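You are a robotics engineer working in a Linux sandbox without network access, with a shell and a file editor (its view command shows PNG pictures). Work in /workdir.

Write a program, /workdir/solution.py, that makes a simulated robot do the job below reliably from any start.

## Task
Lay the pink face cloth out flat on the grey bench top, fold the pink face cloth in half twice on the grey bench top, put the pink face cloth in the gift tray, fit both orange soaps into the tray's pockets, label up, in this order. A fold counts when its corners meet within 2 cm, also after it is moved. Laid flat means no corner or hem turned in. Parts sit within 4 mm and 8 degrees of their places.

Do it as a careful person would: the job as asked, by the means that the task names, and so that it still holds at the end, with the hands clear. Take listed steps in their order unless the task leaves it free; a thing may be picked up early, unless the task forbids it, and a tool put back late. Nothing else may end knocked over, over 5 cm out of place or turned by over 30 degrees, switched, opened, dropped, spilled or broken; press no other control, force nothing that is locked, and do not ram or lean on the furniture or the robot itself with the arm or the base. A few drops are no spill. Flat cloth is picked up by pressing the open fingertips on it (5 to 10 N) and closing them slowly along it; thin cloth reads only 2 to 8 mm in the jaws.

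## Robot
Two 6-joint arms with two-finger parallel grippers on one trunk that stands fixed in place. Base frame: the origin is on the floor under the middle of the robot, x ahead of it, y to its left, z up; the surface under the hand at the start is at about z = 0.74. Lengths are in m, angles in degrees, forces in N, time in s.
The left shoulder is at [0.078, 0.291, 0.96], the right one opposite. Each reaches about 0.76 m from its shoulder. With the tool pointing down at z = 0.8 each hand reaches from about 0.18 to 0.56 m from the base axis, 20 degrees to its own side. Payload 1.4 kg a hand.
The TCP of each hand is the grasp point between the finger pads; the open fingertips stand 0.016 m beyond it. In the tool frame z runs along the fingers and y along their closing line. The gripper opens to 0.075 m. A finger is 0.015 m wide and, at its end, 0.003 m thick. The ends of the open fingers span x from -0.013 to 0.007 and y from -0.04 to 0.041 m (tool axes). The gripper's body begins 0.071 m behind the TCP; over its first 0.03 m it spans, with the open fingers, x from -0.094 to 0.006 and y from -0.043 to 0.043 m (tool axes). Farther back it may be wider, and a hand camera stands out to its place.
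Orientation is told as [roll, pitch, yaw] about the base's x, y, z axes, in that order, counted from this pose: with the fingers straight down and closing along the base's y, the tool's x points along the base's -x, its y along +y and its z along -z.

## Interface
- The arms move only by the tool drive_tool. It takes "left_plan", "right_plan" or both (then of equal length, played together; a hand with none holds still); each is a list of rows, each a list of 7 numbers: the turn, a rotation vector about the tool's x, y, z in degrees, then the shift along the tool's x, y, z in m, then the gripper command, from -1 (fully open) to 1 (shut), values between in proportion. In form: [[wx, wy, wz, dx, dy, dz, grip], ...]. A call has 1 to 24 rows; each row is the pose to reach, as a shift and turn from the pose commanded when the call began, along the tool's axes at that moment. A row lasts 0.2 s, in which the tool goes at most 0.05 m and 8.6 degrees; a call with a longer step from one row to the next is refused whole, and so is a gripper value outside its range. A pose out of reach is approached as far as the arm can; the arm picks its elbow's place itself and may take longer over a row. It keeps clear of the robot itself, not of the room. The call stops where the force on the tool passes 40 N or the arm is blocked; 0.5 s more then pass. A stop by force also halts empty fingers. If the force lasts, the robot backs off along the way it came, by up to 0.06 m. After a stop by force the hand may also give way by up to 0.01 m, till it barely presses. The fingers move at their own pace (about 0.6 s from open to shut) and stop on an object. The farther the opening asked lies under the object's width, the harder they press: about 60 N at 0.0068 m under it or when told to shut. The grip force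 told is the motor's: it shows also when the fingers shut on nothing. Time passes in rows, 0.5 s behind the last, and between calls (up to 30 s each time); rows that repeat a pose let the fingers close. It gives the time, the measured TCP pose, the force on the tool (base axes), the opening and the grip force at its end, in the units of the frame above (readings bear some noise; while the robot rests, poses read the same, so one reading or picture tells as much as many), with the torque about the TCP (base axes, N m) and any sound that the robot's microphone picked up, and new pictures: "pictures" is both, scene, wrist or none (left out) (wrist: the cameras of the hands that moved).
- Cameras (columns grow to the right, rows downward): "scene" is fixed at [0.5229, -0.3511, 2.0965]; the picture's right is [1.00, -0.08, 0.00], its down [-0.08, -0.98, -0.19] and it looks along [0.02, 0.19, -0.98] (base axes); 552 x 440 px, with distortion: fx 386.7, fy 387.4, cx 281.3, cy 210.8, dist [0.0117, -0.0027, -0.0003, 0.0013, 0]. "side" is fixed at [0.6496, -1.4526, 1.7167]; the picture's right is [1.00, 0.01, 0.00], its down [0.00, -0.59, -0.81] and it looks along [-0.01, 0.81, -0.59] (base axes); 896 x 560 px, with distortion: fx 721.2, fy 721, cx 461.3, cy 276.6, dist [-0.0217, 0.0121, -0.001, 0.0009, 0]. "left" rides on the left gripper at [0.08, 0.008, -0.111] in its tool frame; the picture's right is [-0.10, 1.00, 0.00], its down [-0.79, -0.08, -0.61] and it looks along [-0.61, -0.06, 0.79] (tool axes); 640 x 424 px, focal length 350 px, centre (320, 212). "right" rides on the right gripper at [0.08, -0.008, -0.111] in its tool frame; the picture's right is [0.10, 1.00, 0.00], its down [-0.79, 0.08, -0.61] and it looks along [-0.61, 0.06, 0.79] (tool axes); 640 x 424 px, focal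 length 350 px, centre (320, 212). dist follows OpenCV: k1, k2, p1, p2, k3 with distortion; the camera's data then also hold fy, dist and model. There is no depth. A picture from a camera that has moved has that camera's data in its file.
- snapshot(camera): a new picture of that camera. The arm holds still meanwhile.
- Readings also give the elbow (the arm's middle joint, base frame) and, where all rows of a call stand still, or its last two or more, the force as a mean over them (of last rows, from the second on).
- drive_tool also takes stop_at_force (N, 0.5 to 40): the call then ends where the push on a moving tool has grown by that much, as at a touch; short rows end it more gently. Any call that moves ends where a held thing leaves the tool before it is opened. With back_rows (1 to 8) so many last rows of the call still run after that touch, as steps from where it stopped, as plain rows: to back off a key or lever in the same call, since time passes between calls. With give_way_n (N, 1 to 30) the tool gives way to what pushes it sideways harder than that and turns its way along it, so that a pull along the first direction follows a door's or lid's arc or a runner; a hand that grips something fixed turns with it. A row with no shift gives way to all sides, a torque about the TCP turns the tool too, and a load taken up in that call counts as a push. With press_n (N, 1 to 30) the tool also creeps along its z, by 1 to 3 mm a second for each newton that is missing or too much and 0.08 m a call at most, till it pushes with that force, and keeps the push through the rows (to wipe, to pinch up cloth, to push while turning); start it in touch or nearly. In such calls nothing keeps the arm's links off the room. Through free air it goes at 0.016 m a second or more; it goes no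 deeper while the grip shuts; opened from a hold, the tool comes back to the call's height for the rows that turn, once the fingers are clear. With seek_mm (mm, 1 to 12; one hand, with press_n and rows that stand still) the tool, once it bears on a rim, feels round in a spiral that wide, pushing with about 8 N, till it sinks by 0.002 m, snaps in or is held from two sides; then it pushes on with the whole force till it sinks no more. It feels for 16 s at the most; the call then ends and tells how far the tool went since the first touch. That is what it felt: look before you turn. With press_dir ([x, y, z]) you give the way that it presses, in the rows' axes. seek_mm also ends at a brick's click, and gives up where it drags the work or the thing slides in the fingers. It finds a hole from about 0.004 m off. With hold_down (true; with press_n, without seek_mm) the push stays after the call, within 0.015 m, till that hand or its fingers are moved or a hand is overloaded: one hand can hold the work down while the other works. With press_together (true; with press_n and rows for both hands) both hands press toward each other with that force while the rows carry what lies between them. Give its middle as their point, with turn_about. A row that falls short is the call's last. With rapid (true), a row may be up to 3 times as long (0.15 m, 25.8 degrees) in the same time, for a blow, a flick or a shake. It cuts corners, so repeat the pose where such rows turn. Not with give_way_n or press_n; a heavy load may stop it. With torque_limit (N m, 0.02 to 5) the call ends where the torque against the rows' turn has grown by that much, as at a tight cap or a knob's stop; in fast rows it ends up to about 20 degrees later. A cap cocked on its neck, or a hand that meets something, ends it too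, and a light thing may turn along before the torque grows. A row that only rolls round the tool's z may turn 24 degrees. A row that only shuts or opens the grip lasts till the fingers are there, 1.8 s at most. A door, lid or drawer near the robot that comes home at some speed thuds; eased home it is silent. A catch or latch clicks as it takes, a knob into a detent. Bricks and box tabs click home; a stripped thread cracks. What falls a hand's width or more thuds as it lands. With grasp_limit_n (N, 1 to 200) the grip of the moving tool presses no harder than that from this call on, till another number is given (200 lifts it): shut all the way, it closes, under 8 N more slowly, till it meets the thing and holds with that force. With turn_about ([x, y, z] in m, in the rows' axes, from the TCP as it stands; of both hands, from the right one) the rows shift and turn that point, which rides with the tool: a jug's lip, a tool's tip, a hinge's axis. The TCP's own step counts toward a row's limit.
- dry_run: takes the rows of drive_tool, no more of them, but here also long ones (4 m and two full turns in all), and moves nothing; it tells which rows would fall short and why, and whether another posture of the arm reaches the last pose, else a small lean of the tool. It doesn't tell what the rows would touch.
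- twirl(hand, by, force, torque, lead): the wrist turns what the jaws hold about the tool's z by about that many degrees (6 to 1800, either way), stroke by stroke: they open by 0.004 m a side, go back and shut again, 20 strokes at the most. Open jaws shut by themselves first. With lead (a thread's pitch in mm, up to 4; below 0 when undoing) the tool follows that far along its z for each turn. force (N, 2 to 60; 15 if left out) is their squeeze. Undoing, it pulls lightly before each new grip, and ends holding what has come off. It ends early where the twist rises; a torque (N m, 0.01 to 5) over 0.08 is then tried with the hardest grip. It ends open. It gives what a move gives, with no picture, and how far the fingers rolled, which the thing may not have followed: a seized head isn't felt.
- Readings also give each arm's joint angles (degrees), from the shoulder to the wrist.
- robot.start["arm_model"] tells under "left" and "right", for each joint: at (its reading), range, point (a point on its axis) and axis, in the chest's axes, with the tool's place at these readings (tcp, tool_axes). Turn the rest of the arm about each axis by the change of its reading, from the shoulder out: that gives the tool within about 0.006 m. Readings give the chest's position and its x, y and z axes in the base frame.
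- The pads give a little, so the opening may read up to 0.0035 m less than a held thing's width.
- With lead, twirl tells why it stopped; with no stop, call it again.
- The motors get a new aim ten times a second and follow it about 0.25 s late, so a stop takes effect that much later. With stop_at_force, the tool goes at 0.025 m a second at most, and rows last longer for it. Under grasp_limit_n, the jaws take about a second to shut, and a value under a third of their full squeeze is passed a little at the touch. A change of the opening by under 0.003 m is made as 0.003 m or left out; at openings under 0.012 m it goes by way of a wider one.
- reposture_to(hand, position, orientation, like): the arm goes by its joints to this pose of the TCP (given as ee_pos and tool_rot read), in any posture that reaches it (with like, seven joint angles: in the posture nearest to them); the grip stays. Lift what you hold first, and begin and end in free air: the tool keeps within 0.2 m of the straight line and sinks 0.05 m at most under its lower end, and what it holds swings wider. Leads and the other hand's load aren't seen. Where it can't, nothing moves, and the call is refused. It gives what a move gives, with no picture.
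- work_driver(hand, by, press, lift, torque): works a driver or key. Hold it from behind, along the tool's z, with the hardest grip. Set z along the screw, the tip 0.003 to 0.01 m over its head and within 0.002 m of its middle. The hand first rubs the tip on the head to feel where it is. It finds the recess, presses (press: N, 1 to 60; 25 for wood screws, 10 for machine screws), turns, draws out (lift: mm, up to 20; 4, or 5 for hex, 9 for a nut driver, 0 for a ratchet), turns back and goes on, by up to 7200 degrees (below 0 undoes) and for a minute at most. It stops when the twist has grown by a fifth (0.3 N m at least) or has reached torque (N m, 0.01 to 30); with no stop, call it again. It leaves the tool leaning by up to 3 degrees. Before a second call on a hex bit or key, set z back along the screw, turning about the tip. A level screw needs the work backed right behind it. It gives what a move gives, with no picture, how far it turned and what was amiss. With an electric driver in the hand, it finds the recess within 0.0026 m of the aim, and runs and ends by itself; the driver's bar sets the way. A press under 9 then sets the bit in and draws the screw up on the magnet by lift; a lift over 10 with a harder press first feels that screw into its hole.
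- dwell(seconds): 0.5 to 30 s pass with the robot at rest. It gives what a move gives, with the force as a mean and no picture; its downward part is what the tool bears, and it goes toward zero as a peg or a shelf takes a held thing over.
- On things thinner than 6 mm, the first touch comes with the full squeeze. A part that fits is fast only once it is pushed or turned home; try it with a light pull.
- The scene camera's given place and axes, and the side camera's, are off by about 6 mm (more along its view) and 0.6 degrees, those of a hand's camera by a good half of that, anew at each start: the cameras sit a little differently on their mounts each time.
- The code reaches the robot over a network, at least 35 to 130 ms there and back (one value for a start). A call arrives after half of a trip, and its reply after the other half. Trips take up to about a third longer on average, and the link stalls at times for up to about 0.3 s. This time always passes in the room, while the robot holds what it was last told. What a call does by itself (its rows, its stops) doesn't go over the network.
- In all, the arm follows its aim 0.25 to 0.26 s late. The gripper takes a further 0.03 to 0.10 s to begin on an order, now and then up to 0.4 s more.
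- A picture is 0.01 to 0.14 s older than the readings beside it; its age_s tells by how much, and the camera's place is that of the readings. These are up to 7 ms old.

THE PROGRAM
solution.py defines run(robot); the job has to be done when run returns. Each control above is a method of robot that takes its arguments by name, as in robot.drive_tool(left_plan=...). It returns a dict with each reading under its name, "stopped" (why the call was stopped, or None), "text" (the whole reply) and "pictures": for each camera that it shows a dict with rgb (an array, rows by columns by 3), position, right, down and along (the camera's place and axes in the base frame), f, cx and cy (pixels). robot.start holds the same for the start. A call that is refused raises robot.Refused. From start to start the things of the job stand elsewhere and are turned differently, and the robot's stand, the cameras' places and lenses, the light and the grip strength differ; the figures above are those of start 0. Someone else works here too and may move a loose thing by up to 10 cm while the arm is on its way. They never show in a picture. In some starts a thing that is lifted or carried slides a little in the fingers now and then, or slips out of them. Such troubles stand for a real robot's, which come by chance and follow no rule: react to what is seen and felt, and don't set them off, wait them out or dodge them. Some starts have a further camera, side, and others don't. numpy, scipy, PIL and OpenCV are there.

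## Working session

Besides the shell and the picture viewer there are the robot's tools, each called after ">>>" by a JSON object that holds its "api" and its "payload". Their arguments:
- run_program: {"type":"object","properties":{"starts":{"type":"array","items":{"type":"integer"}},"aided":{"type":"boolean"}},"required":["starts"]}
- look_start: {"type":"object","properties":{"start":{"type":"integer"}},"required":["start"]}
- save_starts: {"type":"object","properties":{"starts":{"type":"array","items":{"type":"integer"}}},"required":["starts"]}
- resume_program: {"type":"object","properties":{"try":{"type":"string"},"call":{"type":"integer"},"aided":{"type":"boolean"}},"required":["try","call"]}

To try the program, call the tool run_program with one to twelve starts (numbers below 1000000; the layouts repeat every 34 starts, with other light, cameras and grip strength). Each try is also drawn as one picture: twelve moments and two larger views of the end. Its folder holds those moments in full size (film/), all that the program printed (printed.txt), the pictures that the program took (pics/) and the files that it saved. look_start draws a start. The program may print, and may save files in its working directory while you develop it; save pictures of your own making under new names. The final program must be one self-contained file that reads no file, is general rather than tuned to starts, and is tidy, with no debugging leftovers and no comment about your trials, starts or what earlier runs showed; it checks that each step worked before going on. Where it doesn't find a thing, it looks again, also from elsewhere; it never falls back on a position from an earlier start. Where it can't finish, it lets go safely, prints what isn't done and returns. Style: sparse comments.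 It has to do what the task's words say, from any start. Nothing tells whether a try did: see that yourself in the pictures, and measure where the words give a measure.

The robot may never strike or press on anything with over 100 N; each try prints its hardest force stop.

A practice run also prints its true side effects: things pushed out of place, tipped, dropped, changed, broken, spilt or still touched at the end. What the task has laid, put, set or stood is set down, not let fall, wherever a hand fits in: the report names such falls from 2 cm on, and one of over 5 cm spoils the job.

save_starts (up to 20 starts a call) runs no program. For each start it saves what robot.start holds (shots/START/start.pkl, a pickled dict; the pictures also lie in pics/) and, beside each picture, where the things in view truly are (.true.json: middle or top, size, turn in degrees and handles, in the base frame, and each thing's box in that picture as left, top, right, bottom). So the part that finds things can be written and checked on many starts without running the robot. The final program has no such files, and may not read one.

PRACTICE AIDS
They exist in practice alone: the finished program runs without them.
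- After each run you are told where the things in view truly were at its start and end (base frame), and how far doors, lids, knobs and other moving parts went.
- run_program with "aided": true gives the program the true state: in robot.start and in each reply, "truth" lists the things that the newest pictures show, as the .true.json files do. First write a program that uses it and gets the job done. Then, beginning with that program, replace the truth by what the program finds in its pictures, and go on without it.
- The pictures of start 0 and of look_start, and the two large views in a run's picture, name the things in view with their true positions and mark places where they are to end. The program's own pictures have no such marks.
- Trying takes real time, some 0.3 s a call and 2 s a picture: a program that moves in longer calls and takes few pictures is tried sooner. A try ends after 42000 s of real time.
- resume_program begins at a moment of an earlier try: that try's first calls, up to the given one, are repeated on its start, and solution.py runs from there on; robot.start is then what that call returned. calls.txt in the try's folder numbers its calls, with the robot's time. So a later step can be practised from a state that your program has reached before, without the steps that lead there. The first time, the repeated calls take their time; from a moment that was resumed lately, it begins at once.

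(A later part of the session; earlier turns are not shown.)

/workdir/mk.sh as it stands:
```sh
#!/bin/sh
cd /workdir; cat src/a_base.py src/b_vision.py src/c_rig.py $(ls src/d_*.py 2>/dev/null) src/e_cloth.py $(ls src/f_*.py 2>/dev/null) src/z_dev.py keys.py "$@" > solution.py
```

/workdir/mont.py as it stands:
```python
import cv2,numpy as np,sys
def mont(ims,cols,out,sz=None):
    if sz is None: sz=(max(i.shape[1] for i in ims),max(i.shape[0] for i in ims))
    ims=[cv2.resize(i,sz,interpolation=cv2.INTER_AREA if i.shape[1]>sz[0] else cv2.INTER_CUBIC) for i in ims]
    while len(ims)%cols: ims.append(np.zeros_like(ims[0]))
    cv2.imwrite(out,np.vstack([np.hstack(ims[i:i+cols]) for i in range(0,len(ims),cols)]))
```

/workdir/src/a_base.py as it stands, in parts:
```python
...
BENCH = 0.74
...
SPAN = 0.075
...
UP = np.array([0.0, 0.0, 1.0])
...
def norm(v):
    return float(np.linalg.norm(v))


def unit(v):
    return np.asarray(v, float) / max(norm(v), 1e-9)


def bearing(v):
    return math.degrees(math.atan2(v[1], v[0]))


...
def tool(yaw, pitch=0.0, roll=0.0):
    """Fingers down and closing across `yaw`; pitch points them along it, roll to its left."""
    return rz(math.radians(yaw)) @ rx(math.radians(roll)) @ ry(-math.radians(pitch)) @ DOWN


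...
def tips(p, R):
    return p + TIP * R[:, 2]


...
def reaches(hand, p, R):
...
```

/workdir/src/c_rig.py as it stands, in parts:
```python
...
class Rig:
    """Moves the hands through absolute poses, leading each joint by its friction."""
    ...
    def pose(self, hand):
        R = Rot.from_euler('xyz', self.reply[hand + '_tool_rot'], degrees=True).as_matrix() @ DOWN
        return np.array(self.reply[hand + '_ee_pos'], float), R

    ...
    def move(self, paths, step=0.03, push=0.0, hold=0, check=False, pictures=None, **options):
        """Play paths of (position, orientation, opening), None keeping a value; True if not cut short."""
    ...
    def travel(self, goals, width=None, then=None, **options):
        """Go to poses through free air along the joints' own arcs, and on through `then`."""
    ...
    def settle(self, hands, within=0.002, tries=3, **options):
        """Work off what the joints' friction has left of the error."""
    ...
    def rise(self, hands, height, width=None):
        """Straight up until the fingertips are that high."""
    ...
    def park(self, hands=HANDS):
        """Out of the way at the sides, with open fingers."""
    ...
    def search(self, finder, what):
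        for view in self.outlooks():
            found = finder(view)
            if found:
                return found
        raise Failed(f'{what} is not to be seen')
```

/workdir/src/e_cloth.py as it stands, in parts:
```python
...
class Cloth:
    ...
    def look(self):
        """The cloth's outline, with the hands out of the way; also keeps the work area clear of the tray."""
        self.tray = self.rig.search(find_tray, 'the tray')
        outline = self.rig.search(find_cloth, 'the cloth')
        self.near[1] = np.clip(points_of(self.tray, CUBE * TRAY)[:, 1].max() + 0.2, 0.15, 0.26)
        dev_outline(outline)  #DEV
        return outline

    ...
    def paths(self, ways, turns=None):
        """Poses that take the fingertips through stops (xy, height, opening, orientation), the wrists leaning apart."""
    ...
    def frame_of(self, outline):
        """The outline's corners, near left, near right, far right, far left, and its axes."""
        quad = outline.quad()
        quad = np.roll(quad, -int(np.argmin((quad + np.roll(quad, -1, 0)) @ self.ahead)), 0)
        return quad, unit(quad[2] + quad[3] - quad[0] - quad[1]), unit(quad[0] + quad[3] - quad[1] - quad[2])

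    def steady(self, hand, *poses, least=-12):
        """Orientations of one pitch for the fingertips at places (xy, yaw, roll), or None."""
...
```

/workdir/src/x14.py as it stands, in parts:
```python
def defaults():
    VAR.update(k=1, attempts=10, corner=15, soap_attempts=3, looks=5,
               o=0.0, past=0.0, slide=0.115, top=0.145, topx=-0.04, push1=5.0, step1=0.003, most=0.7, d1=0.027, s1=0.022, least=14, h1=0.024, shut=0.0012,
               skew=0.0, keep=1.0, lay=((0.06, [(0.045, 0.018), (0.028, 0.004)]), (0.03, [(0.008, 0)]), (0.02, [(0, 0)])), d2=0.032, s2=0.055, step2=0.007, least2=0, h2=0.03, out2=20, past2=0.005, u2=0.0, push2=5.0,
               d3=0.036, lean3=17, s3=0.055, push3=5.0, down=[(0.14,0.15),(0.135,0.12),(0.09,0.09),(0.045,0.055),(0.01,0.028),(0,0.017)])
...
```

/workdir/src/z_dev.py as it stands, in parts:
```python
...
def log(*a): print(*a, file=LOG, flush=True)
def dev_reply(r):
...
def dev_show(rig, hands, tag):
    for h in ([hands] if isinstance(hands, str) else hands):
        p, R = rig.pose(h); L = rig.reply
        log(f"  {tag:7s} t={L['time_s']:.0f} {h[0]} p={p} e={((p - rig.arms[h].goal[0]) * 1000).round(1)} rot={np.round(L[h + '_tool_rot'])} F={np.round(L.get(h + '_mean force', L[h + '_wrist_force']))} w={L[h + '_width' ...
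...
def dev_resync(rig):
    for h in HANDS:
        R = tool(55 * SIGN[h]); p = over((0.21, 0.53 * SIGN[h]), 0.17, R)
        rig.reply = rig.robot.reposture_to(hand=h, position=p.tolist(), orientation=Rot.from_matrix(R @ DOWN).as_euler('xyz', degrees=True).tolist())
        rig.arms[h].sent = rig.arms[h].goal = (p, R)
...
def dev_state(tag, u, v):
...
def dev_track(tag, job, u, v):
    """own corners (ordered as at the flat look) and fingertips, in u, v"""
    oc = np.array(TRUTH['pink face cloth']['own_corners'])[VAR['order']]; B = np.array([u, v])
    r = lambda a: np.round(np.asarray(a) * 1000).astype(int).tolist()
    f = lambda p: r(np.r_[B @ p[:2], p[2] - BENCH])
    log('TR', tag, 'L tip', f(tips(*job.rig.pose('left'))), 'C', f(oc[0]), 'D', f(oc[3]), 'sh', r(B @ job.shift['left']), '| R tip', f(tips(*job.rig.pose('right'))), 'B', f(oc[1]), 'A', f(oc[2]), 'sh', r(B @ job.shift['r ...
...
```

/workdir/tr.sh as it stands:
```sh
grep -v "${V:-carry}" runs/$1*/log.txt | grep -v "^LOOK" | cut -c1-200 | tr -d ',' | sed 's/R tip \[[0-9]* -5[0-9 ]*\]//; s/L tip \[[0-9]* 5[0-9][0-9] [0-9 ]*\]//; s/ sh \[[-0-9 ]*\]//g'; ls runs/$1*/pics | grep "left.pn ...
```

View /workdir/v/m0.png

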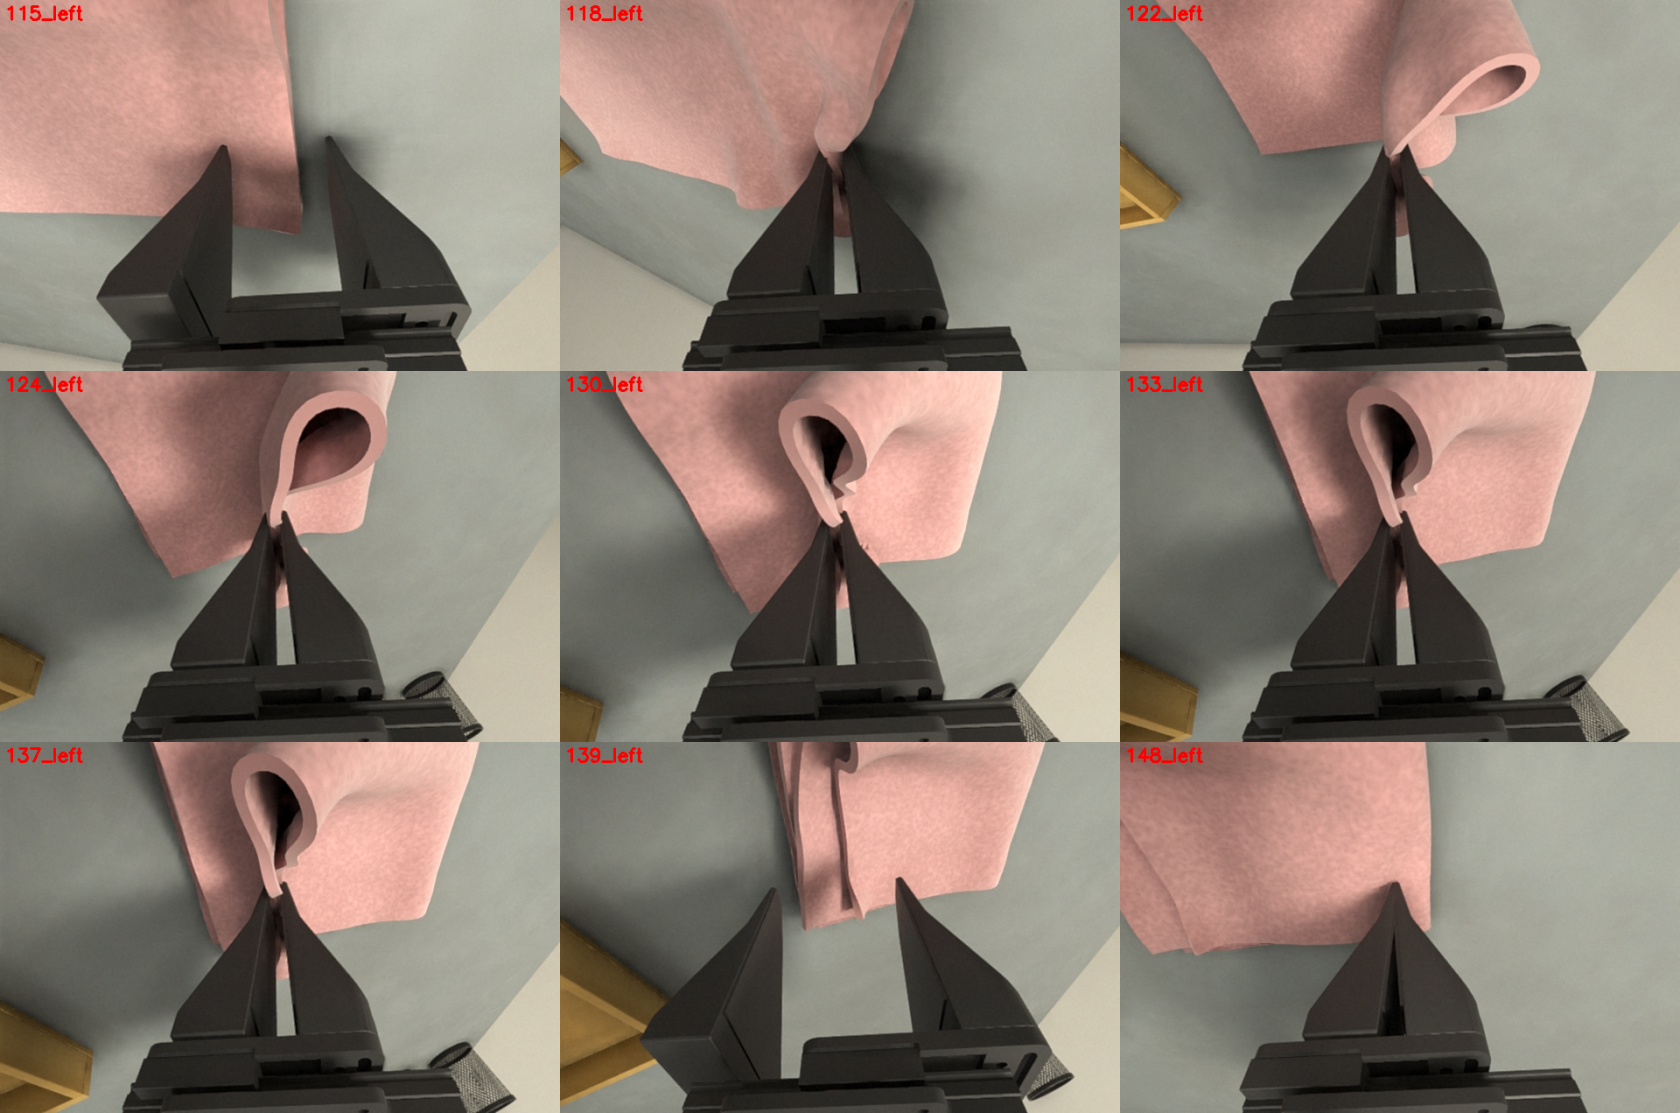

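```bash
cd /workdir; for r in 014 016; do for n in 2 3 12 19 22 26 5 9 10 8 4 33; do echo "== $r $n $(grep -h '^VAR' runs/${r}_start$n/log.txt | tr -d "'" | cut -c1-170)"; grep -h "^ST fold\|^GAPS fold\|^ST stow" runs/${r}_start$n/log.txt | cut -c1-90; done; done; grep -h -i "face cloth" runs/021_start4/*.txt | head -5 | cut -c1-600
```

```text
== 014 2 VAR {corner: 15, o: 0.008, skew: 0.0, d3: 0.03, lean3: 40, slide: 0.065}
GAPS fold1 1-0:[-13, 6] 2-3:[5, 16] 0-3:[1, 266] 1-2:[-17, 256] z [8, 19, 16, 3] max 272
GAPS fold2 1-0:[-14, 5] 2-3:[11, 4] 0-3:[7, 28] 1-2:[-18, 28] z [7, 20, 13, 29] max 33
== 014 3 VAR {corner: 15, o: 0.012, skew: 0.0, d3: 0.03, lean3: 40, slide: 0.065}
== 014 12 VAR {corner: -15, o: 0.008, skew: 0.008, d3: 0.04, lean3: 40, slide: 0.065}
GAPS fold1 1-0:[-9, 6] 2-3:[9, 11] 0-3:[3, 268] 1-2:[-15, 264] z [5, 12, 16, 3] max 275
GAPS fold2 1-0:[-9, 6] 2-3:[17, 20] 0-3:[33, 13] 1-2:[7, -1] z [4, 9, 17, 33] max 35
== 014 19 VAR {corner: 15, o: 0.012, skew: 0.008, d3: 0.04, lean3: 40, slide: 0.065}
GAPS fold1 1-0:[-22, -266] 2-3:[-11, -263] 0-3:[-1, -10] 1-2:[-11, -13] z [3, 5, 17, 9] ma
GAPS fold2 1-0:[-16, -21] 2-3:[2, -25] 0-3:[-1, -10] 1-2:[-18, -6] z [3, 38, 21, 6] max 35
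== 014 22 VAR {corner: 15, o: 0.008, skew: 0.0, d3: 0.03, lean3: 40, slide: 0.045}
GAPS fold1 1-0:[-24, -266] 2-3:[-15, -261] 0-3:[7, -5] 1-2:[-2, -10] z [5, 4, 11, 17] max 
GAPS fold2 1-0:[-8, -27] 2-3:[4, -18] 0-3:[5, -4] 1-2:[-6, -14] z [3, 32, 21, 13] max 31
== 014 26 VAR {corner: -15, o: 0.012, skew: 0.0, d3: 0.03, lean3: 40, slide: 0.045}
GAPS fold1 1-0:[12, -10] 2-3:[-6, -21] 0-3:[-2, 258] 1-2:[16, 268] z [14, 3, 3, 19] max 27
GAPS fold2 1-0:[12, -11] 2-3:[-16, 4] 0-3:[-22, 38] 1-2:[6, 23] z [13, 3, 22, 7] max 44
== 014 5 VAR {corner: 15, o: 0.008, skew: 0.008, d3: 0.04, lean3: 50, slide: 0.045}
GAPS fold1 1-0:[-17, 10] 2-3:[9, 10] 0-3:[38, 265] 1-2:[13, 265] z [3, 15, 15, 3] max 275
GAPS fold2 1-0:[-17, 9] 2-3:[9, 6] 0-3:[8, 2] 1-2:[-18, 5] z [3, 7, 12, 30] max 19
== 014 9 VAR {corner: 15, o: 0.012, skew: 0.008, d3: 0.04, lean3: 50, slide: 0.045}
GAPS fold1 1-0:[-8, 9] 2-3:[9, 14] 0-3:[17, 267] 1-2:[0, 263] z [3, 12, 8, 3] max 277
GAPS fold2 1-0:[-7, 9] 2-3:[7, 1] 0-3:[-3, 10] 1-2:[-17, 19] z [3, 8, 16, 29] max 25
== 014 10 VAR {corner: -15, o: 0.008, skew: 0.0, d3: 0.03, lean3: 50, slide: 0.0}
GAPS fold1 1-0:[3, 9] 2-3:[8, 11] 0-3:[10, 267] 1-2:[5, 265] z [3, 13, 14, 3] max 276
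GAPS fold2 1-0:[4, 9] 2-3:[15, 23] 0-3:[17, 22] 1-2:[6, 8] z [3, 10, 18, 37] max 37
== 014 8 VAR {corner: 15, o: 0.012, skew: 0.0, d3: 0.03, lean3: 50, slide: 0.0}
== 014 4 VAR {corner: 15, o: 0.008, skew: 0.008, d3: 0.04, lean3: 50, slide: 0.0}
GAPS fold1 1-0:[-15, 9] 2-3:[17, 16] 0-3:[8, 267] 1-2:[-25, 260] z [5, 17, 10, 3] max 276
GAPS fold2 1-0:[-14, 9] 2-3:[12, 7] 0-3:[10, 5] 1-2:[-17, 7] z [4, 14, 19, 31] max 18
== 014 33 VAR {corner: -15, o: 0.012, skew: 0.008, d3: 0.04, lean3: 50, slide: 0.0}
GAPS fold1 1-0:[-2, 19] 2-3:[-21, 11] 0-3:[8, -268] 1-2:[28, -260] z [3, 19, 13, 7] max 28
GAPS fold2 1-0:[4, 5] 2-3:[-22, 9] 0-3:[7, -21] 1-2:[33, -25] z [18, 6, 12, 6] max 40
== 016 2 VAR {out1: 0, d1: 0.02, lean1: 5, s2: 0.03, out2: 0, lean2: 9, d3: 0.036, lean3: 17, s3: 0.04}
ST fold1 B-A[0, -8] C-D[16, -9] z [3, 15, 15, 5] A [425, 58] D [412, 325] top 21 t=142
ST fold2 B[1, -5] C[4, -4] D[-14, 10] max=23 z [3, 10, 16, 22] A [457, 47] top 55 t=183
ST stow B[8, 0] C[14, -7] D[4, 9] max=19 z [8, 16, 22, 30] A [632, -231] top 47 t=235
== 016 3 VAR {out1: 25, d1: 0.02, lean1: 8, s2: 0.03, out2: 0, lean2: 12, d3: 0.045, lean3: 14, s3: 0.04}
== 016 12 VAR {out1: 0, d1: 0.026, lean1: 4, s2: 0.05, out2: 0, lean2: 9, d3: 0.036, lean3: 17, s3: 0.04}
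ST fold1 B-A[-3, -4] C-D[-29, 15] z [3, 19, 4, 3] A [453, 62] D [470, 315] top 19 t=216
ST fold2 B[1, -7] C[0, 4] D[25, -7] max=28 z [3, 9, 32, 8] A [458, 68] top 42 t=250
ST stow B-A[-32, -200] C-D[-19, 5] z [3, 14, 37, 9] A [392, 506] D [380, 298] top 52 t=309
== 016 19 VAR {out1: 25, d1: 0.02, lean1: 5, s2: 0.05, out2: 0, lean2: 12, d3: 0.045, lean3: 14, s3: 0.062}
== 016 22 VAR {out1: 0, d1: 0.02, lean1: 8, s2: 0.03, out2: 0, lean2: 9, d3: 0.036, lean3: 17, s3: 0.062}
ST fold1 B-A[8, -6] C-D[25, -15] z [3, 11, 11, 3] A [421, 39] D [413, 303] top 23 t=254
ST fold2 B[8, -6] C[1, -15] D[-17, 10] max=32 z [3, 8, 18, 32] A [432, 14] top 54 t=295
ST stow B[7, -8] C[6, -13] D[-13, 6] max=26 z [8, 12, 21, 31] A [645, -35] top 55 t=346
== 016 26 VAR {out1: 25, d1: 0.026, lean1: 4, s2: 0.03, out2: 0, lean2: 12, d3: 0.045, lean3: 14, s3: 0.062}
== 016 5 VAR {out1: 0, d1: 0.02, lean1: 5, s2: 0.05, out2: 25, lean2: 9, d3: 0.036, lean3: 17, s3: 0.04}
ST fold1 B-A[9, -4] C-D[15, -11] z [3, 9, 16, 3] A [437, 10] D [431, 277] top 22 t=154
ST fold2 B[9, -3] C[12, -5] D[-4, 6] max=19 z [3, 9, 17, 23] A [445, 16] top 52 t=194
ST stow B[5, -16] C[4, -18] D[-2, 3] max=22 z [8, 9, 19, 26] A [639, -50] top 39 t=243
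== 016 9 VAR {out1: 25, d1: 0.02, lean1: 8, s2: 0.05, out2: 25, lean2: 12, d3: 0.045, lean3: 14, s3: 0.04}
== 016 10 VAR {out1: 0, d1: 0.026, lean1: 4, s2: 0.03, out2: 25, lean2: 9, d3: 0.036, lean3: 17, s3: 0.04}
ST fold1 B-A[9, -3] C-D[14, -6] z [3, 16, 8, 3] A [425, 36] D [420, 301] top 21 t=136
ST fold2 B[12, -6] C[7, -6] D[-1, 15] max=24 z [3, 7, 24, 29] A [443, -10] top 50 t=176
ST stow B[5, -4] C[8, -12] D[-2, 7] max=22 z [8, 8, 35, 40] A [551, 284] top 52 t=225
== 016 8 VAR {out1: 25, d1: 0.02, lean1: 5, s2: 0.03, out2: 25, lean2: 12, d3: 0.045, lean3: 14, s3: 0.062}
== 016 4 VAR {out1: 0, d1: 0.02, lean1: 8, s2: 0.05, out2: 25, lean2: 9, d3: 0.036, lean3: 17, s3: 0.062}
ST fold1 B-A[8, -10] C-D[42, -13] z [3, 8, 9, 5] A [440, 91] D [408, 353] top 22 t=124
ST fold2 B[8, -11] C[13, -16] D[-23, -12] max=37 z [3, 5, 10, 21] A [441, 103] top 48 t=15
ST stow B[11, -22] C[24, -20] D[-9, -20] max=33 z [8, 8, 8, 30] A [270, 349] top 41 t=212
== 016 33 VAR {out1: 25, d1: 0.026, lean1: 4, s2: 0.05, out2: 25, lean2: 12, d3: 0.045, lean3: 14, s3: 0.062}
```

```bash
cd /workdir; sed -n '136,146p' runs/021_start4/calls.txt | cut -c1-120; cat fake.py | head -70
```

```text
# dry check: kinematic robot with a painted flat cloth
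import pickle,json,sys,numpy as np,cv2
G={}; exec(open('solution.py').read(),G); globals().update({k:v for k,v in G.items() if not k.startswith('__')})
import os
SEQ=eval(os.environ.get('SEQ','[0,1,2,3,4]'))
class Fake:
    class Refused(Exception): pass
    def __init__(s,n):
        s.start=pickle.load(open(f'shots/{n}/start.pkl','rb')); s.start['truth']=json.load(open(f'shots/{n}/pics/000_scene.true.json'))['things']; s.st=dict(s.start); s.looks=0
        s.polys=[None,[(.54,.28),(.30,.27),(.29,.02),(.46,.04),(.53,.15)],[(.575,.283),(.31,.283),(.31,.018),(.575,.018)],[(.47,.283),(.335,.283),(.335,.018),(.47,.018)],[(.47,.15),(.335,.15),(.335,.018),(.47,.018)]]
        v=View(s.start['pictures']['scene']); v.balance(); o=find_cloth(v); s.polys[0]=o.points; t=find_tray(v); G['find_tray']=lambda view:t
    def paint(s,cam):
        cam=dict(cam); im=np.full(cam['rgb'].shape,150,np.uint8); P=np.array(s.polys[SEQ[min(max(s.looks-1,0),len(SEQ)-1)]]); P=np.vstack([np.linspace(a,b,30) for a,b in zip(P,np.roll(P,-1,0))])
        cv2.fillPoly(im,[np.clip(View(cam).pixels(np.c_[P,np.full(len(P),0.743)]),-5000,5000).astype(np.int32)],(220,160,162)); cam['rgb']=im; return cam
    def drive_tool(s,**k):
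        s.st=dict(s.st); s.st['text']=''; s.st['pictures']={}
        for h in('left','right'):
            if h+'_plan' in k:
                rows=np.array(k[h+'_plan']); assert len(rows)<=24
                assert np.linalg.norm(np.diff(np.vstack([np.zeros(3),rows[:,3:6]]),axis=0),axis=1).max()<=(0.15 if k.get("rapid") else 0.05)
                R=Rot.from_euler('xyz',s.st[h+'_tool_rot'],degrees=True).as_matrix()@DOWN; r=rows[-1]
                p=np.array(s.st[h+'_ee_pos'])+R@r[3:6]; R=R@Rot.from_rotvec(r[:3],degrees=True).as_matrix()
                s.st[h+'_ee_pos']=list(p); s.st[h+'_tool_rot']=list(Rot.from_matrix(R@DOWN).as_euler('xyz',degrees=True))
                s.st[h+'_width']=max(0.003,(1-r[6])/2*SPAN); s.st[h+'_finger_force']=50*(r[6]>0.9)
                if k.get('pictures'):
                    g=SIGN[h]; A=np.array([[-0.10*g,1,0],[-.79,-.08*g,-.61],[-.61,-.06*g,.79]])@R.T
                    s.st['pictures'][h]=s.paint(dict(s.start['pictures'][h],position=p+R@[0.08,0.008*g,-0.111],right=A[0],down=A[1],along=A[2]))
        s.st['time_s']+=0.2*len(rows)+0.6
        return s.st
    def reposture_to(s,hand,position,orientation):
        s.st=dict(s.st); s.st[hand+'_ee_pos']=position; s.st[hand+'_tool_rot']=orientation; return s.st
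    def dry_run(s,**k):
        assert all(len(v)<=24 for v in k.values()); return dict(text='every row is in reach')
    def snapshot(s,camera):
        s.looks+=camera=='scene'; return dict(truth=s.start['truth'],text='',pictures={camera:s.paint(s.start['pictures'][camera])})
for n in map(int,sys.argv[1:]):
    f=Fake(n); G['run'](f); print(n,f.st['time_s'])
```

```bash
cd /workdir; ls runs/021_start4; head -3 runs/021_start4/calls.txt; tail -25 runs/021_start4/calls.txt | cut -c1-140
```

```text
calls.txt
film
film.png
log.txt
pics
printed.txt
shots.json
solution.py
1 0.2 s dry_run
2 3.6 s drive_tool
3 3.6 s snapshot
106 127.6 s drive_tool
107 127.7 s dry_run
108 128.9 s drive_tool
109 129.7 s drive_tool
110 129.8 s dry_run
111 131.0 s drive_tool
112 131.8 s drive_tool
113 131.9 s dry_run
114 133.2 s drive_tool
115 134.2 s drive_tool
116 134.3 s dry_run
117 139.3 s drive_tool
118 139.4 s snapshot
119 139.8 s dry_run
120 143.3 s drive_tool
121 143.4 s dry_run
122 145.6 s drive_tool
123 145.7 s dry_run
124 147.6 s drive_tool
125 147.7 s dry_run
126 148.9 s drive_tool
127 149.0 s dry_run
128 151.2 s drive_tool
129 151.3 s dry_run
130 153.2 s drive_tool
```

```bash
cd /workdir; cat > src/x18.py <<'E'
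def stroke(job,hand,at,way,u,v,tag,push=3.0,z=0.014):
    R=job.steady(hand,(at,bearing(u),0))[0]; rig=job.rig
    rig.travel({hand:job.paths({hand:[(at,0.06)]},{hand:R})[hand][0][:2]},0.0)
    rig.move(job.paths({hand:[(at,z)]},{hand:R}),step=0.012,hold=1); rig.settle([hand],0.002,2)
    rig.move(job.paths({hand:[(at,z)]},{hand:R}),push=push,hold=2,pictures='wrist'); dev_show(rig,hand,'press'); dev_track(tag+' down',job,u,v)
    rig.move(job.paths({hand:[(at+way,z)]},{hand:R}),step=0.004,push=push,hold=2,pictures='wrist'); dev_show(rig,hand,'drag'); dev_track(tag+' drag',job,u,v)
    p,R=rig.pose(hand); rig.arms[hand].goal=(p,R)
    rig.move({hand:[(p,R,None),(p+0.04*UP,R,None)]},step=0.012,hold=1,pictures='wrist'); dev_state(tag,u,v)
def main(robot):
    dev_reply(robot.start); defaults()
    rig=Rig(robot); dev_resync(rig); job=Cloth(rig)
    o=job.look(); q,u,v=job.frame_of(o)
    A,B,C,D=np.argsort(np.array(TRUTH['pink face cloth']['own_corners'])[:,2]); VAR['order']=[C,B,A,D]; VAR['pairs']=dict(left=(C,D),right=(B,A)); dev_state('start',u,v)
    job.shift['left']=np.array([0.004,0.003])
    at=q[2]-0.035*u+0.07*v
    stroke(job,'left',at,-0.02*v,u,v,'fwd',1.0)
    stroke(job,'left',at,-0.02*v,u,v,'fwd2',3.0)
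    stroke(job,'left',at-0.02*v,0.02*u,u,v,'+u',1.0)
    stroke(job,'left',at-0.02*v,-0.02*u,u,v,'-u',1.0)
    stroke(job,'left',at-0.03*v,0.02*v,u,v,'back',1.0)
E
./mk.sh src/x14.py src/x18.py; SEQ="[4]" python3 fake.py 4; grep EXC -A8 log.txt
```

```text
4 42.4
```

>>> {"api": "resume_program", "payload": {"try": "021_start4", "call": 118, "aided": true}}

```text
start 4: the program ran to its end; ended at 185 s after 36 calls; force stops 0; side effects: none; picture: runs/022_start4/film.png
truly, at the start (base frame, m): pink face cloth middle [0.625, 0.208, 0.755], its own corners [[0.624, 0.242, 0.742], [0.502, 0.247, 0.746], [0.527, 0.112, 0.743], [0.686, 0.118, 0.743]], 48% lying open; grey bench top top [0.545, -0.18, 0.74], turned -90.0 degrees; gift tray top [0.438, -0.208, 0.745], turned -79.0 degrees; wooden gift tray middle [0.444, -0.238, 0.756], turned -79.0 degrees; lemongrass guest soap middle [0.237, -0.267, 0.754], turned -87.0 degrees; lemongrass guest soap middle [0.241, -0.345, 0.754], turned -87.0 degrees; white soap tray middle [0.239, -0.306, 0.744], turned -87.0 degrees
truly, at the end (base frame, m): pink face cloth middle [0.396, 0.066, 0.753], its own corners [[0.452, 0.025, 0.772], [0.453, -0.009, 0.76], [0.464, 0.001, 0.749], [0.451, -0.005, 0.743]], 28% lying open; grey bench top top [0.545, -0.18, 0.74], turned -90.0 degrees; gift tray top [0.438, -0.208, 0.745], turned -79.0 degrees; wooden gift tray middle [0.444, -0.238, 0.756], turned -79.0 degrees; lemongrass guest soap middle [0.237, -0.267, 0.754], turned -87.0 degrees; lemongrass guest soap middle [0.241, -0.345, 0.754], turned -87.0 degrees; white soap tray middle [0.239, -0.306, 0.744], turned -87.0 degrees
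```

```bash
cd /workdir; sh tr.sh 022
```

```text
ST start B[11 6] C[2 -3] D[-4 30] max=34 z [3 10 20 32] A [446 -18] top 48 t=139
  press   t=150 l p=[0.424 0.08  0.77 ] e=[-0.9 -0.2  0. ] rot=[-0.  0.  1.] F=[-10.   4.   4.] w=0.0 ff=41.2
TR fwd down L tip [425 50 14] C [450 -22 20] D [444 14 33] |  B [459 -13 11] A [447 -19 3] top 46
  drag    t=152 l p=[0.425 0.068 0.77 ] e=[-0.9  7.6  0.2] rot=[1. 0. 1.] F=[-9.  7.  4.] w=0.0 ff=40.8
TR fwd drag L tip [426 39 14] C [451 -31 20] D [446 4 34] |  B [461 -23 11] A [449 -28 3] top 46
ST fwd B[12 5] C[2 -4] D[-2 29] max=33 z [3 10 20 32] A [448 -28] top 47 t=154
  press   t=158 l p=[0.424 0.08  0.768] e=[-0.5 -0.  -1.7] rot=[0. 0. 1.] F=[-2.  0.  7.] w=0.0 ff=40.3
TR fwd2 down L tip [426 51 12] C [451 -31 20] D [448 3 33] |  B [461 -23 11] A [448 -28 3] top 45
  drag    t=160 l p=[0.424 0.068 0.769] e=[-2.1  8.3 -1. ] rot=[1. 1. 1.] F=[-8.  7.  5.] w=0.0 ff=40.9
TR fwd2 drag L tip [425 39 13] C [450 -40 20] D [447 -5 33] |  B [460 -31 11] A [448 -36 3] top 45
ST fwd2 B[12 4] C[1 -4] D[-1 29] max=33 z [3 10 20 32] A [448 -37] top 46 t=162
  press   t=166 l p=[0.426 0.061 0.77 ] e=[ 0.1  1.5 -0.4] rot=[0. 0. 1.] F=[-3.  3.  5.] w=0.0 ff=40.4
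TR +u down L tip [427 32 14] C [450 -40 20] D [447 -4 33] |  B [460 -31 11] A [448 -37 3] top 45
  drag    t=168 l p=[0.44  0.06  0.771] e=[-6.6  0.1  0.6] rot=[0. 1. 1.] F=[-12.   5.   3.] w=0.0 ff=41.3
TR +u drag L tip [440 30 15] C [459 -44 20] D [458 -9 33] |  B [470 -36 11] A [457 -41 3] top 45
ST +u B[13 5] C[2 -3] D[2 30] max=33 z [3 10 20 32] A [457 -41] top 46 t=169
  press   t=173 l p=[0.427 0.061 0.769] e=[ 0.8  1.5 -0.6] rot=[-0.  0.  1.] F=[-1.  2.  6.] w=0.0 ff=40.9
TR -u down L tip [428 32 13] C [459 -44 20] D [457 -9 33] |  B [470 -36 10] A [457 -41 3] top 44
  drag    t=175 l p=[0.417 0.058 0.771] e=[10.8 -1.2  0.6] rot=[-1. -2.  1.] F=[ 9. -4.  0.] w=0.0 ff=41.1
TR -u drag L tip [418 29 15] C [451 -46 20] D [448 -12 33] |  B [461 -39 10] A [449 -43 3] top 45
ST -u B[12 5] C[2 -3] D[1 29] max=32 z [3 10 20 32] A [449 -44] top 46 t=177
  press   t=182 l p=[0.427 0.051 0.768] e=[ 0.6  1.6 -1.5] rot=[ 0. -0.  1.] F=[ 3. -1.  6.] w=0.0 ff=40.4
TR back down L tip [428 22 13] C [451 -47 20] D [448 -7 36] |  B [461 -39 11] A [449 -44 3] top 44
  drag    t=184 l p=[0.429 0.062 0.771] e=[ 4.  -7.3  0.8] rot=[-1. -1.  1.] F=[ 8. -7.  0.] w=0.0 ff=40.8
TR back drag L tip [431 33 15] C [453 -39 20] D [449 -1 37] |  B [463 -31 10] A [451 -36 3] top 45
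ST back B[13 5] C[2 -4] D[2 30] max=34 z [3 9 20 32] A [451 -36] top 45 t=185
155l 156l 157l 161l 163l 164l 168l 169l 171l 175l 176l 177l 183l 184l 185l 
```

```bash
cd /workdir; cat > src/x18.py <<'E'
def peek(job,hand,target,yaw,pitch,dist,roll=0):
    """camera `dist` from target, which is seen 12 degrees above the picture's middle (clear of the fingers)"""
    rig=job.rig; R=tool(yaw,pitch,roll); ray=R@unit([-0.33,0,0.94]); cam=np.r_[target[:2]+job.shift[hand],target[2]]-dist*ray
    p=cam-R@[0.08,0,-0.111]; end=tips(p,R); log('peek',hand,yaw,pitch,'tips z',round(end[2]-BENCH,3),reaches(hand,p,R))
    if end[2]-BENCH<0.05: p=p+(0.05-end[2]+BENCH)*UP
    if reaches(hand,p,R): rig.rise([hand],0.09); rig.travel({hand:(p,R)},SPAN,hold=1,pictures='wrist')
def main(robot):
    dev_reply(robot.start); defaults()
    rig=Rig(robot); dev_resync(rig); job=Cloth(rig)
    o=job.look(); q,u,v=job.frame_of(o)
    t=np.r_[q[2]+0.04*v,BENCH+0.015]
    for yaw,pitch in ((-135,20),(-135,35),(-110,35)): peek(job,'left',t,yaw,pitch,0.2)
    rig.park()
    for yaw,pitch in ((140,20),(145,38),(120,38),(90,38),(90,10)): peek(job,'right',t,yaw,pitch,0.2)
E
./mk.sh src/x14.py src/x18.py; SEQ="[4]" python3 fake.py 4; grep "EXC\|peek" -A1 log.txt
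```

```text
4 25.6
peek left -135 20 tips z 0.078 True
peek left -135 35 tips z 0.073 False
peek left -110 35 tips z 0.073 True
peek right 140 20 tips z 0.078 False
peek right 145 38 tips z 0.072 False
peek right 120 38 tips z 0.072 False
peek right 90 38 tips z 0.072 True
peek right 90 10 tips z 0.078 False
```

```bash
cd /workdir; sed -i 's/((-135,20),(-135,35),(-110,35))/((-135,20),(-125,30),(-110,38),(-135,5))/; s/((140,20),(145,38),(120,38),(90,38),(90,10))/((90,38),(90,25),(70,38),(100,38))/' src/x18.py; ./mk.sh src/x14.py src/x18.py; SEQ="[4]" python3 fake.py 4; grep "EXC\|peek" -A1 log.txt
```

```text
4 43.99999999999999
peek left -135 20 tips z 0.078 True
peek left -125 30 tips z 0.075 True
peek left -110 38 tips z 0.072 True
peek left -135 5 tips z 0.078 True
peek right 90 38 tips z 0.072 True
peek right 90 25 tips z 0.077 True
peek right 70 38 tips z 0.072 True
peek right 100 38 tips z 0.072 True
```

>>> {"api": "resume_program", "payload": {"try": "021_start4", "call": 118, "aided": true}}

```text
start 4: the program ran to its end; ended at 186 s after 32 calls; force stops 0; side effects: none; picture: runs/023_start4/film.png
truly, at the start (base frame, m): pink face cloth middle [0.625, 0.208, 0.755], its own corners [[0.624, 0.242, 0.742], [0.502, 0.247, 0.746], [0.527, 0.112, 0.743], [0.686, 0.118, 0.743]], 48% lying open; grey bench top top [0.545, -0.18, 0.74], turned -90.0 degrees; gift tray top [0.438, -0.208, 0.745], turned -79.0 degrees; wooden gift tray middle [0.444, -0.238, 0.756], turned -79.0 degrees; lemongrass guest soap middle [0.237, -0.267, 0.754], turned -87.0 degrees; lemongrass guest soap middle [0.241, -0.345, 0.754], turned -87.0 degrees; white soap tray middle [0.239, -0.306, 0.744], turned -87.0 degrees
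truly, at the end (base frame, m): pink face cloth middle [0.387, 0.082, 0.753], its own corners [[0.441, 0.043, 0.772], [0.448, 0.01, 0.76], [0.457, 0.02, 0.75], [0.446, 0.013, 0.743]], 27% lying open; grey bench top top [0.545, -0.18, 0.74], turned -90.0 degrees; gift tray top [0.438, -0.208, 0.745], turned -79.0 degrees; wooden gift tray middle [0.444, -0.238, 0.756], turned -79.0 degrees; lemongrass guest soap middle [0.237, -0.267, 0.754], turned -87.0 degrees; lemongrass guest soap middle [0.241, -0.345, 0.754], turned -87.0 degrees; white soap tray middle [0.239, -0.306, 0.744], turned -87.0 degrees
```

```bash
cd /workdir; ls runs/023_start4/pics | grep png | tr '\n' ' '; python3 - <<'E'
import glob,cv2
from mont import mont
fs=sorted(glob.glob('runs/023_start4/pics/*_left.png')+glob.glob('runs/023_start4/pics/*_right.png'))[-8:]
ims=[cv2.imread(f)[0:260,120:520].copy() for f in fs]
mont(ims,3,'v/m0.png',(560,364))
E
```

```text
146_scene.png 149_scene.png 154_left.png 157_left.png 160_left.png 163_left.png 172_right.png 175_right.png 179_right.png 182_right.png 
```

View /workdir/v/m0.png

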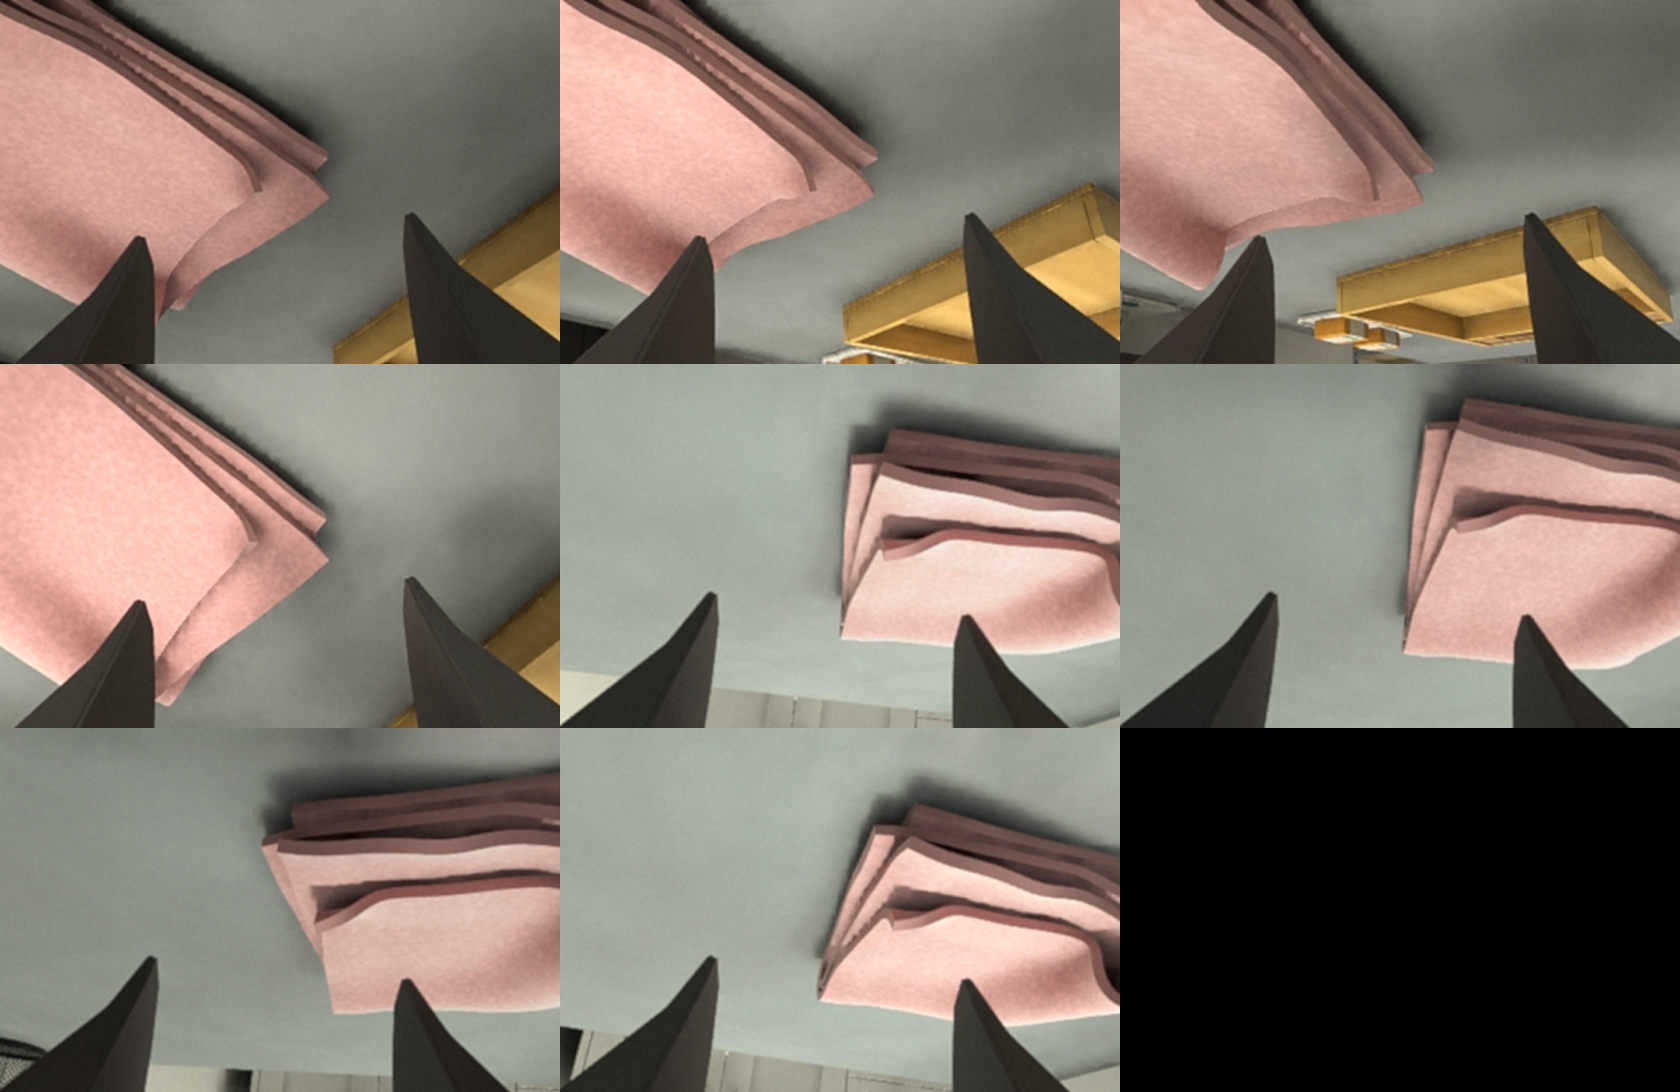

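```bash
cd /workdir; python3 - <<'E'
import glob,cv2
from mont import mont
fs=['runs/023_start4/pics/%s.png'%a for a in ('157_left','163_left','172_right','182_right')]
ims=[cv2.imread(f)[::-1,::-1].copy() for f in fs]
mont(ims,2,'v/m0.png',(760,504))
E
```

```text
(no output)
```

View /workdir/v/m0.png

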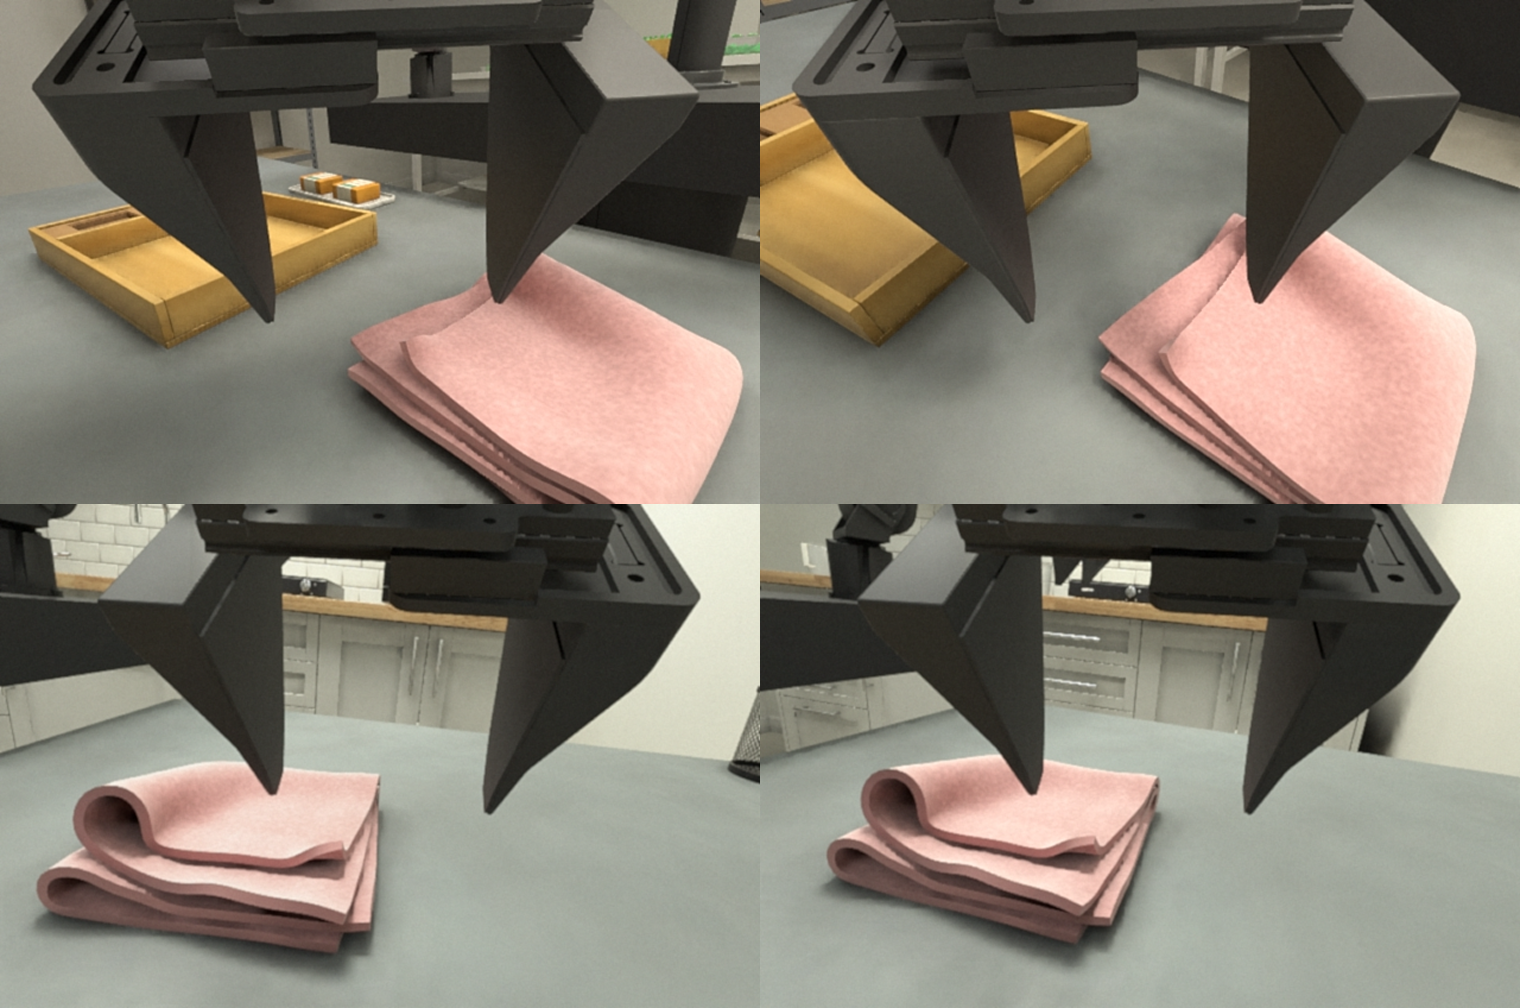

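```bash
cd /workdir; python3 - <<'E'
import re,glob,numpy as np
for f in sorted(glob.glob('runs/01[46]_*/log.txt')):
    for l in open(f):
        m=re.search(r'LOOK.*area=([\d.]+).*oc=(.*)',l)
        if m and float(m[1])>0.97:
            c=np.array(eval(m[2]))[:,:2]*1000
            print(f[5:16],m[1],np.linalg.norm(c-np.roll(c,1,0),axis=1).round(),round(np.linalg.norm(c[0]-c[2])-np.linalg.norm(c[1]-c[3])), (np.array(eval(m[2]))[:,2]*1000-740).round())
E
sed -i 's/t=np.r_\[q\[2\]+0.04\*v,BENCH+0.015\]/t=np.r_[q[3]-0.0*v,BENCH+0.015]/; s/((-135,20),(-125,30),(-110,38),(-135,5))/((-135,20),(-125,30),(-110,38),(-90,38))/; s/((90,38),(90,25),(70,38),(100,38))/((105,38),(110,30))/' src/x18.py; ./mk.sh src/x14.py src/x18.py; SEQ="[4]" python3 fake.py 4; grep "EXC\|peek" -A1 log.txt
```

```text
014_start10 0.99 [268. 264. 255. 263.] 1 [ 3.  9. 11.  3.]
014_start12 0.98 [268. 262. 254. 265.] 3 [5. 7. 7. 3.]
014_start19 1.00 [267. 266. 252. 261.] 9 [3. 3. 3. 6.]
014_start2/ 1.00 [265. 260. 259. 261.] -6 [13.  6.  4.  3.]
014_start22 1.00 [265. 268. 266. 264.] 7 [5. 3. 6. 3.]
014_start26 1.02 [262. 268. 268. 262.] 0 [6. 3. 3. 4.]
014_start33 1.00 [268. 259. 262. 265.] 6 [ 3. 11.  9.  7.]
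014_start4/ 1.01 [268. 266. 262. 265.] 1 [4. 5. 3. 3.]
014_start5/ 1.03 [268. 266. 260. 262.] -1 [3. 5. 7. 3.]
016_start10 1.02 [268. 266. 259. 260.] 1 [3. 8. 5. 3.]
016_start12 1.01 [263. 269. 265. 263.] 0 [5. 4. 4. 5.]
016_start19 1.02 [267. 258. 262. 262.] 10 [ 3. 11.  4.  6.]
016_start19 1.02 [268. 265. 261. 260.] 7 [3. 7. 3. 6.]
016_start19 1.01 [268. 260. 262. 262.] 8 [3. 6. 3. 6.]
016_start19 1.01 [268. 259. 260. 260.] 5 [3. 7. 3. 6.]
016_start19 1.00 [259. 267. 265. 251.] -7 [3. 8. 3. 7.]
016_start19 1.00 [269. 264. 259. 262.] 3 [3. 3. 5. 7.]
016_start2/ 0.98 [267. 263. 254. 267.] 1 [9. 9. 4. 3.]
016_start22 0.99 [268. 259. 263. 259.] 0 [3. 7. 6. 3.]
016_start26 0.98 [254. 265. 269. 259.] -20 [6. 4. 4. 5.]
016_start26 0.98 [264. 259. 246. 257.] -3 [ 4.  6. 11.  8.]
016_start26 0.98 [264. 259. 246. 257.] -3 [ 4.  6. 11.  8.]
016_start26 0.98 [264. 259. 246. 257.] -3 [ 4.  6. 11.  8.]
016_start26 0.98 [264. 259. 246. 257.] -3 [ 4.  6. 11.  8.]
016_start3/ 0.99 [267. 265. 254. 262.] 3 [4. 7. 7. 3.]
016_start3/ 1.01 [268. 263. 260. 261.] 0 [4. 5. 5. 3.]
016_start3/ 1.02 [268. 264. 260. 263.] -4 [4. 5. 6. 3.]
016_start33 1.01 [267. 269. 263. 261.] -1 [8. 6. 6. 3.]
016_start33 1.01 [269. 266. 263. 263.] 1 [3. 3. 6. 3.]
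016_start33 1.01 [268. 268. 261. 265.] -2 [3. 3. 6. 3.]
016_start33 1.01 [269. 268. 263. 262.] 1 [3. 3. 7. 3.]
016_start33 1.01 [269. 265. 262. 263.] 2 [3. 3. 6. 3.]
016_start33 0.98 [268. 255. 258. 267.] -11 [3. 3. 6. 3.]
016_start33 1.02 [268. 266. 261. 263.] 3 [3. 3. 7. 3.]
016_start4/ 1.01 [269. 267. 262. 263.] 3 [6. 5. 3. 3.]
016_start5/ 1.03 [269. 265. 262. 265.] 2 [3. 6. 7. 3.]
016_start8/ 1.04 [268. 266. 263. 263.] 3 [4. 5. 5. 3.]
016_start8/ 1.04 [268. 266. 263. 263.] 1 [4. 5. 5. 3.]
016_start8/ 1.04 [268. 266. 262. 262.] 0 [4. 4. 4. 3.]
016_start8/ 1.01 [269. 262. 257. 258.] 0 [5. 8. 5. 3.]
016_start8/ 1.02 [268. 264. 262. 260.] 1 [5. 7. 6. 3.]
016_start8/ 1.03 [265. 258. 267. 267.] 5 [4. 6. 6. 3.]
016_start8/ 1.03 [262. 257. 268. 267.] 9 [8. 6. 6. 3.]
016_start9/ 0.98 [269. 258. 254. 263.] 0 [3. 9. 8. 3.]
016_start9/ 1.01 [267. 262. 260. 262.] -1 [3. 7. 7. 3.]
016_start9/ 1.01 [268. 265. 261. 261.] -1 [3. 6. 5. 4.]
4 14.0
peek left -135 20 tips z 0.078 False
peek left -125 30 tips z 0.075 False
peek left -110 38 tips z 0.072 True
peek left -90 38 tips z 0.072 True
peek right 105 38 tips z 0.072 False
peek right 110 30 tips z 0.075 False
```

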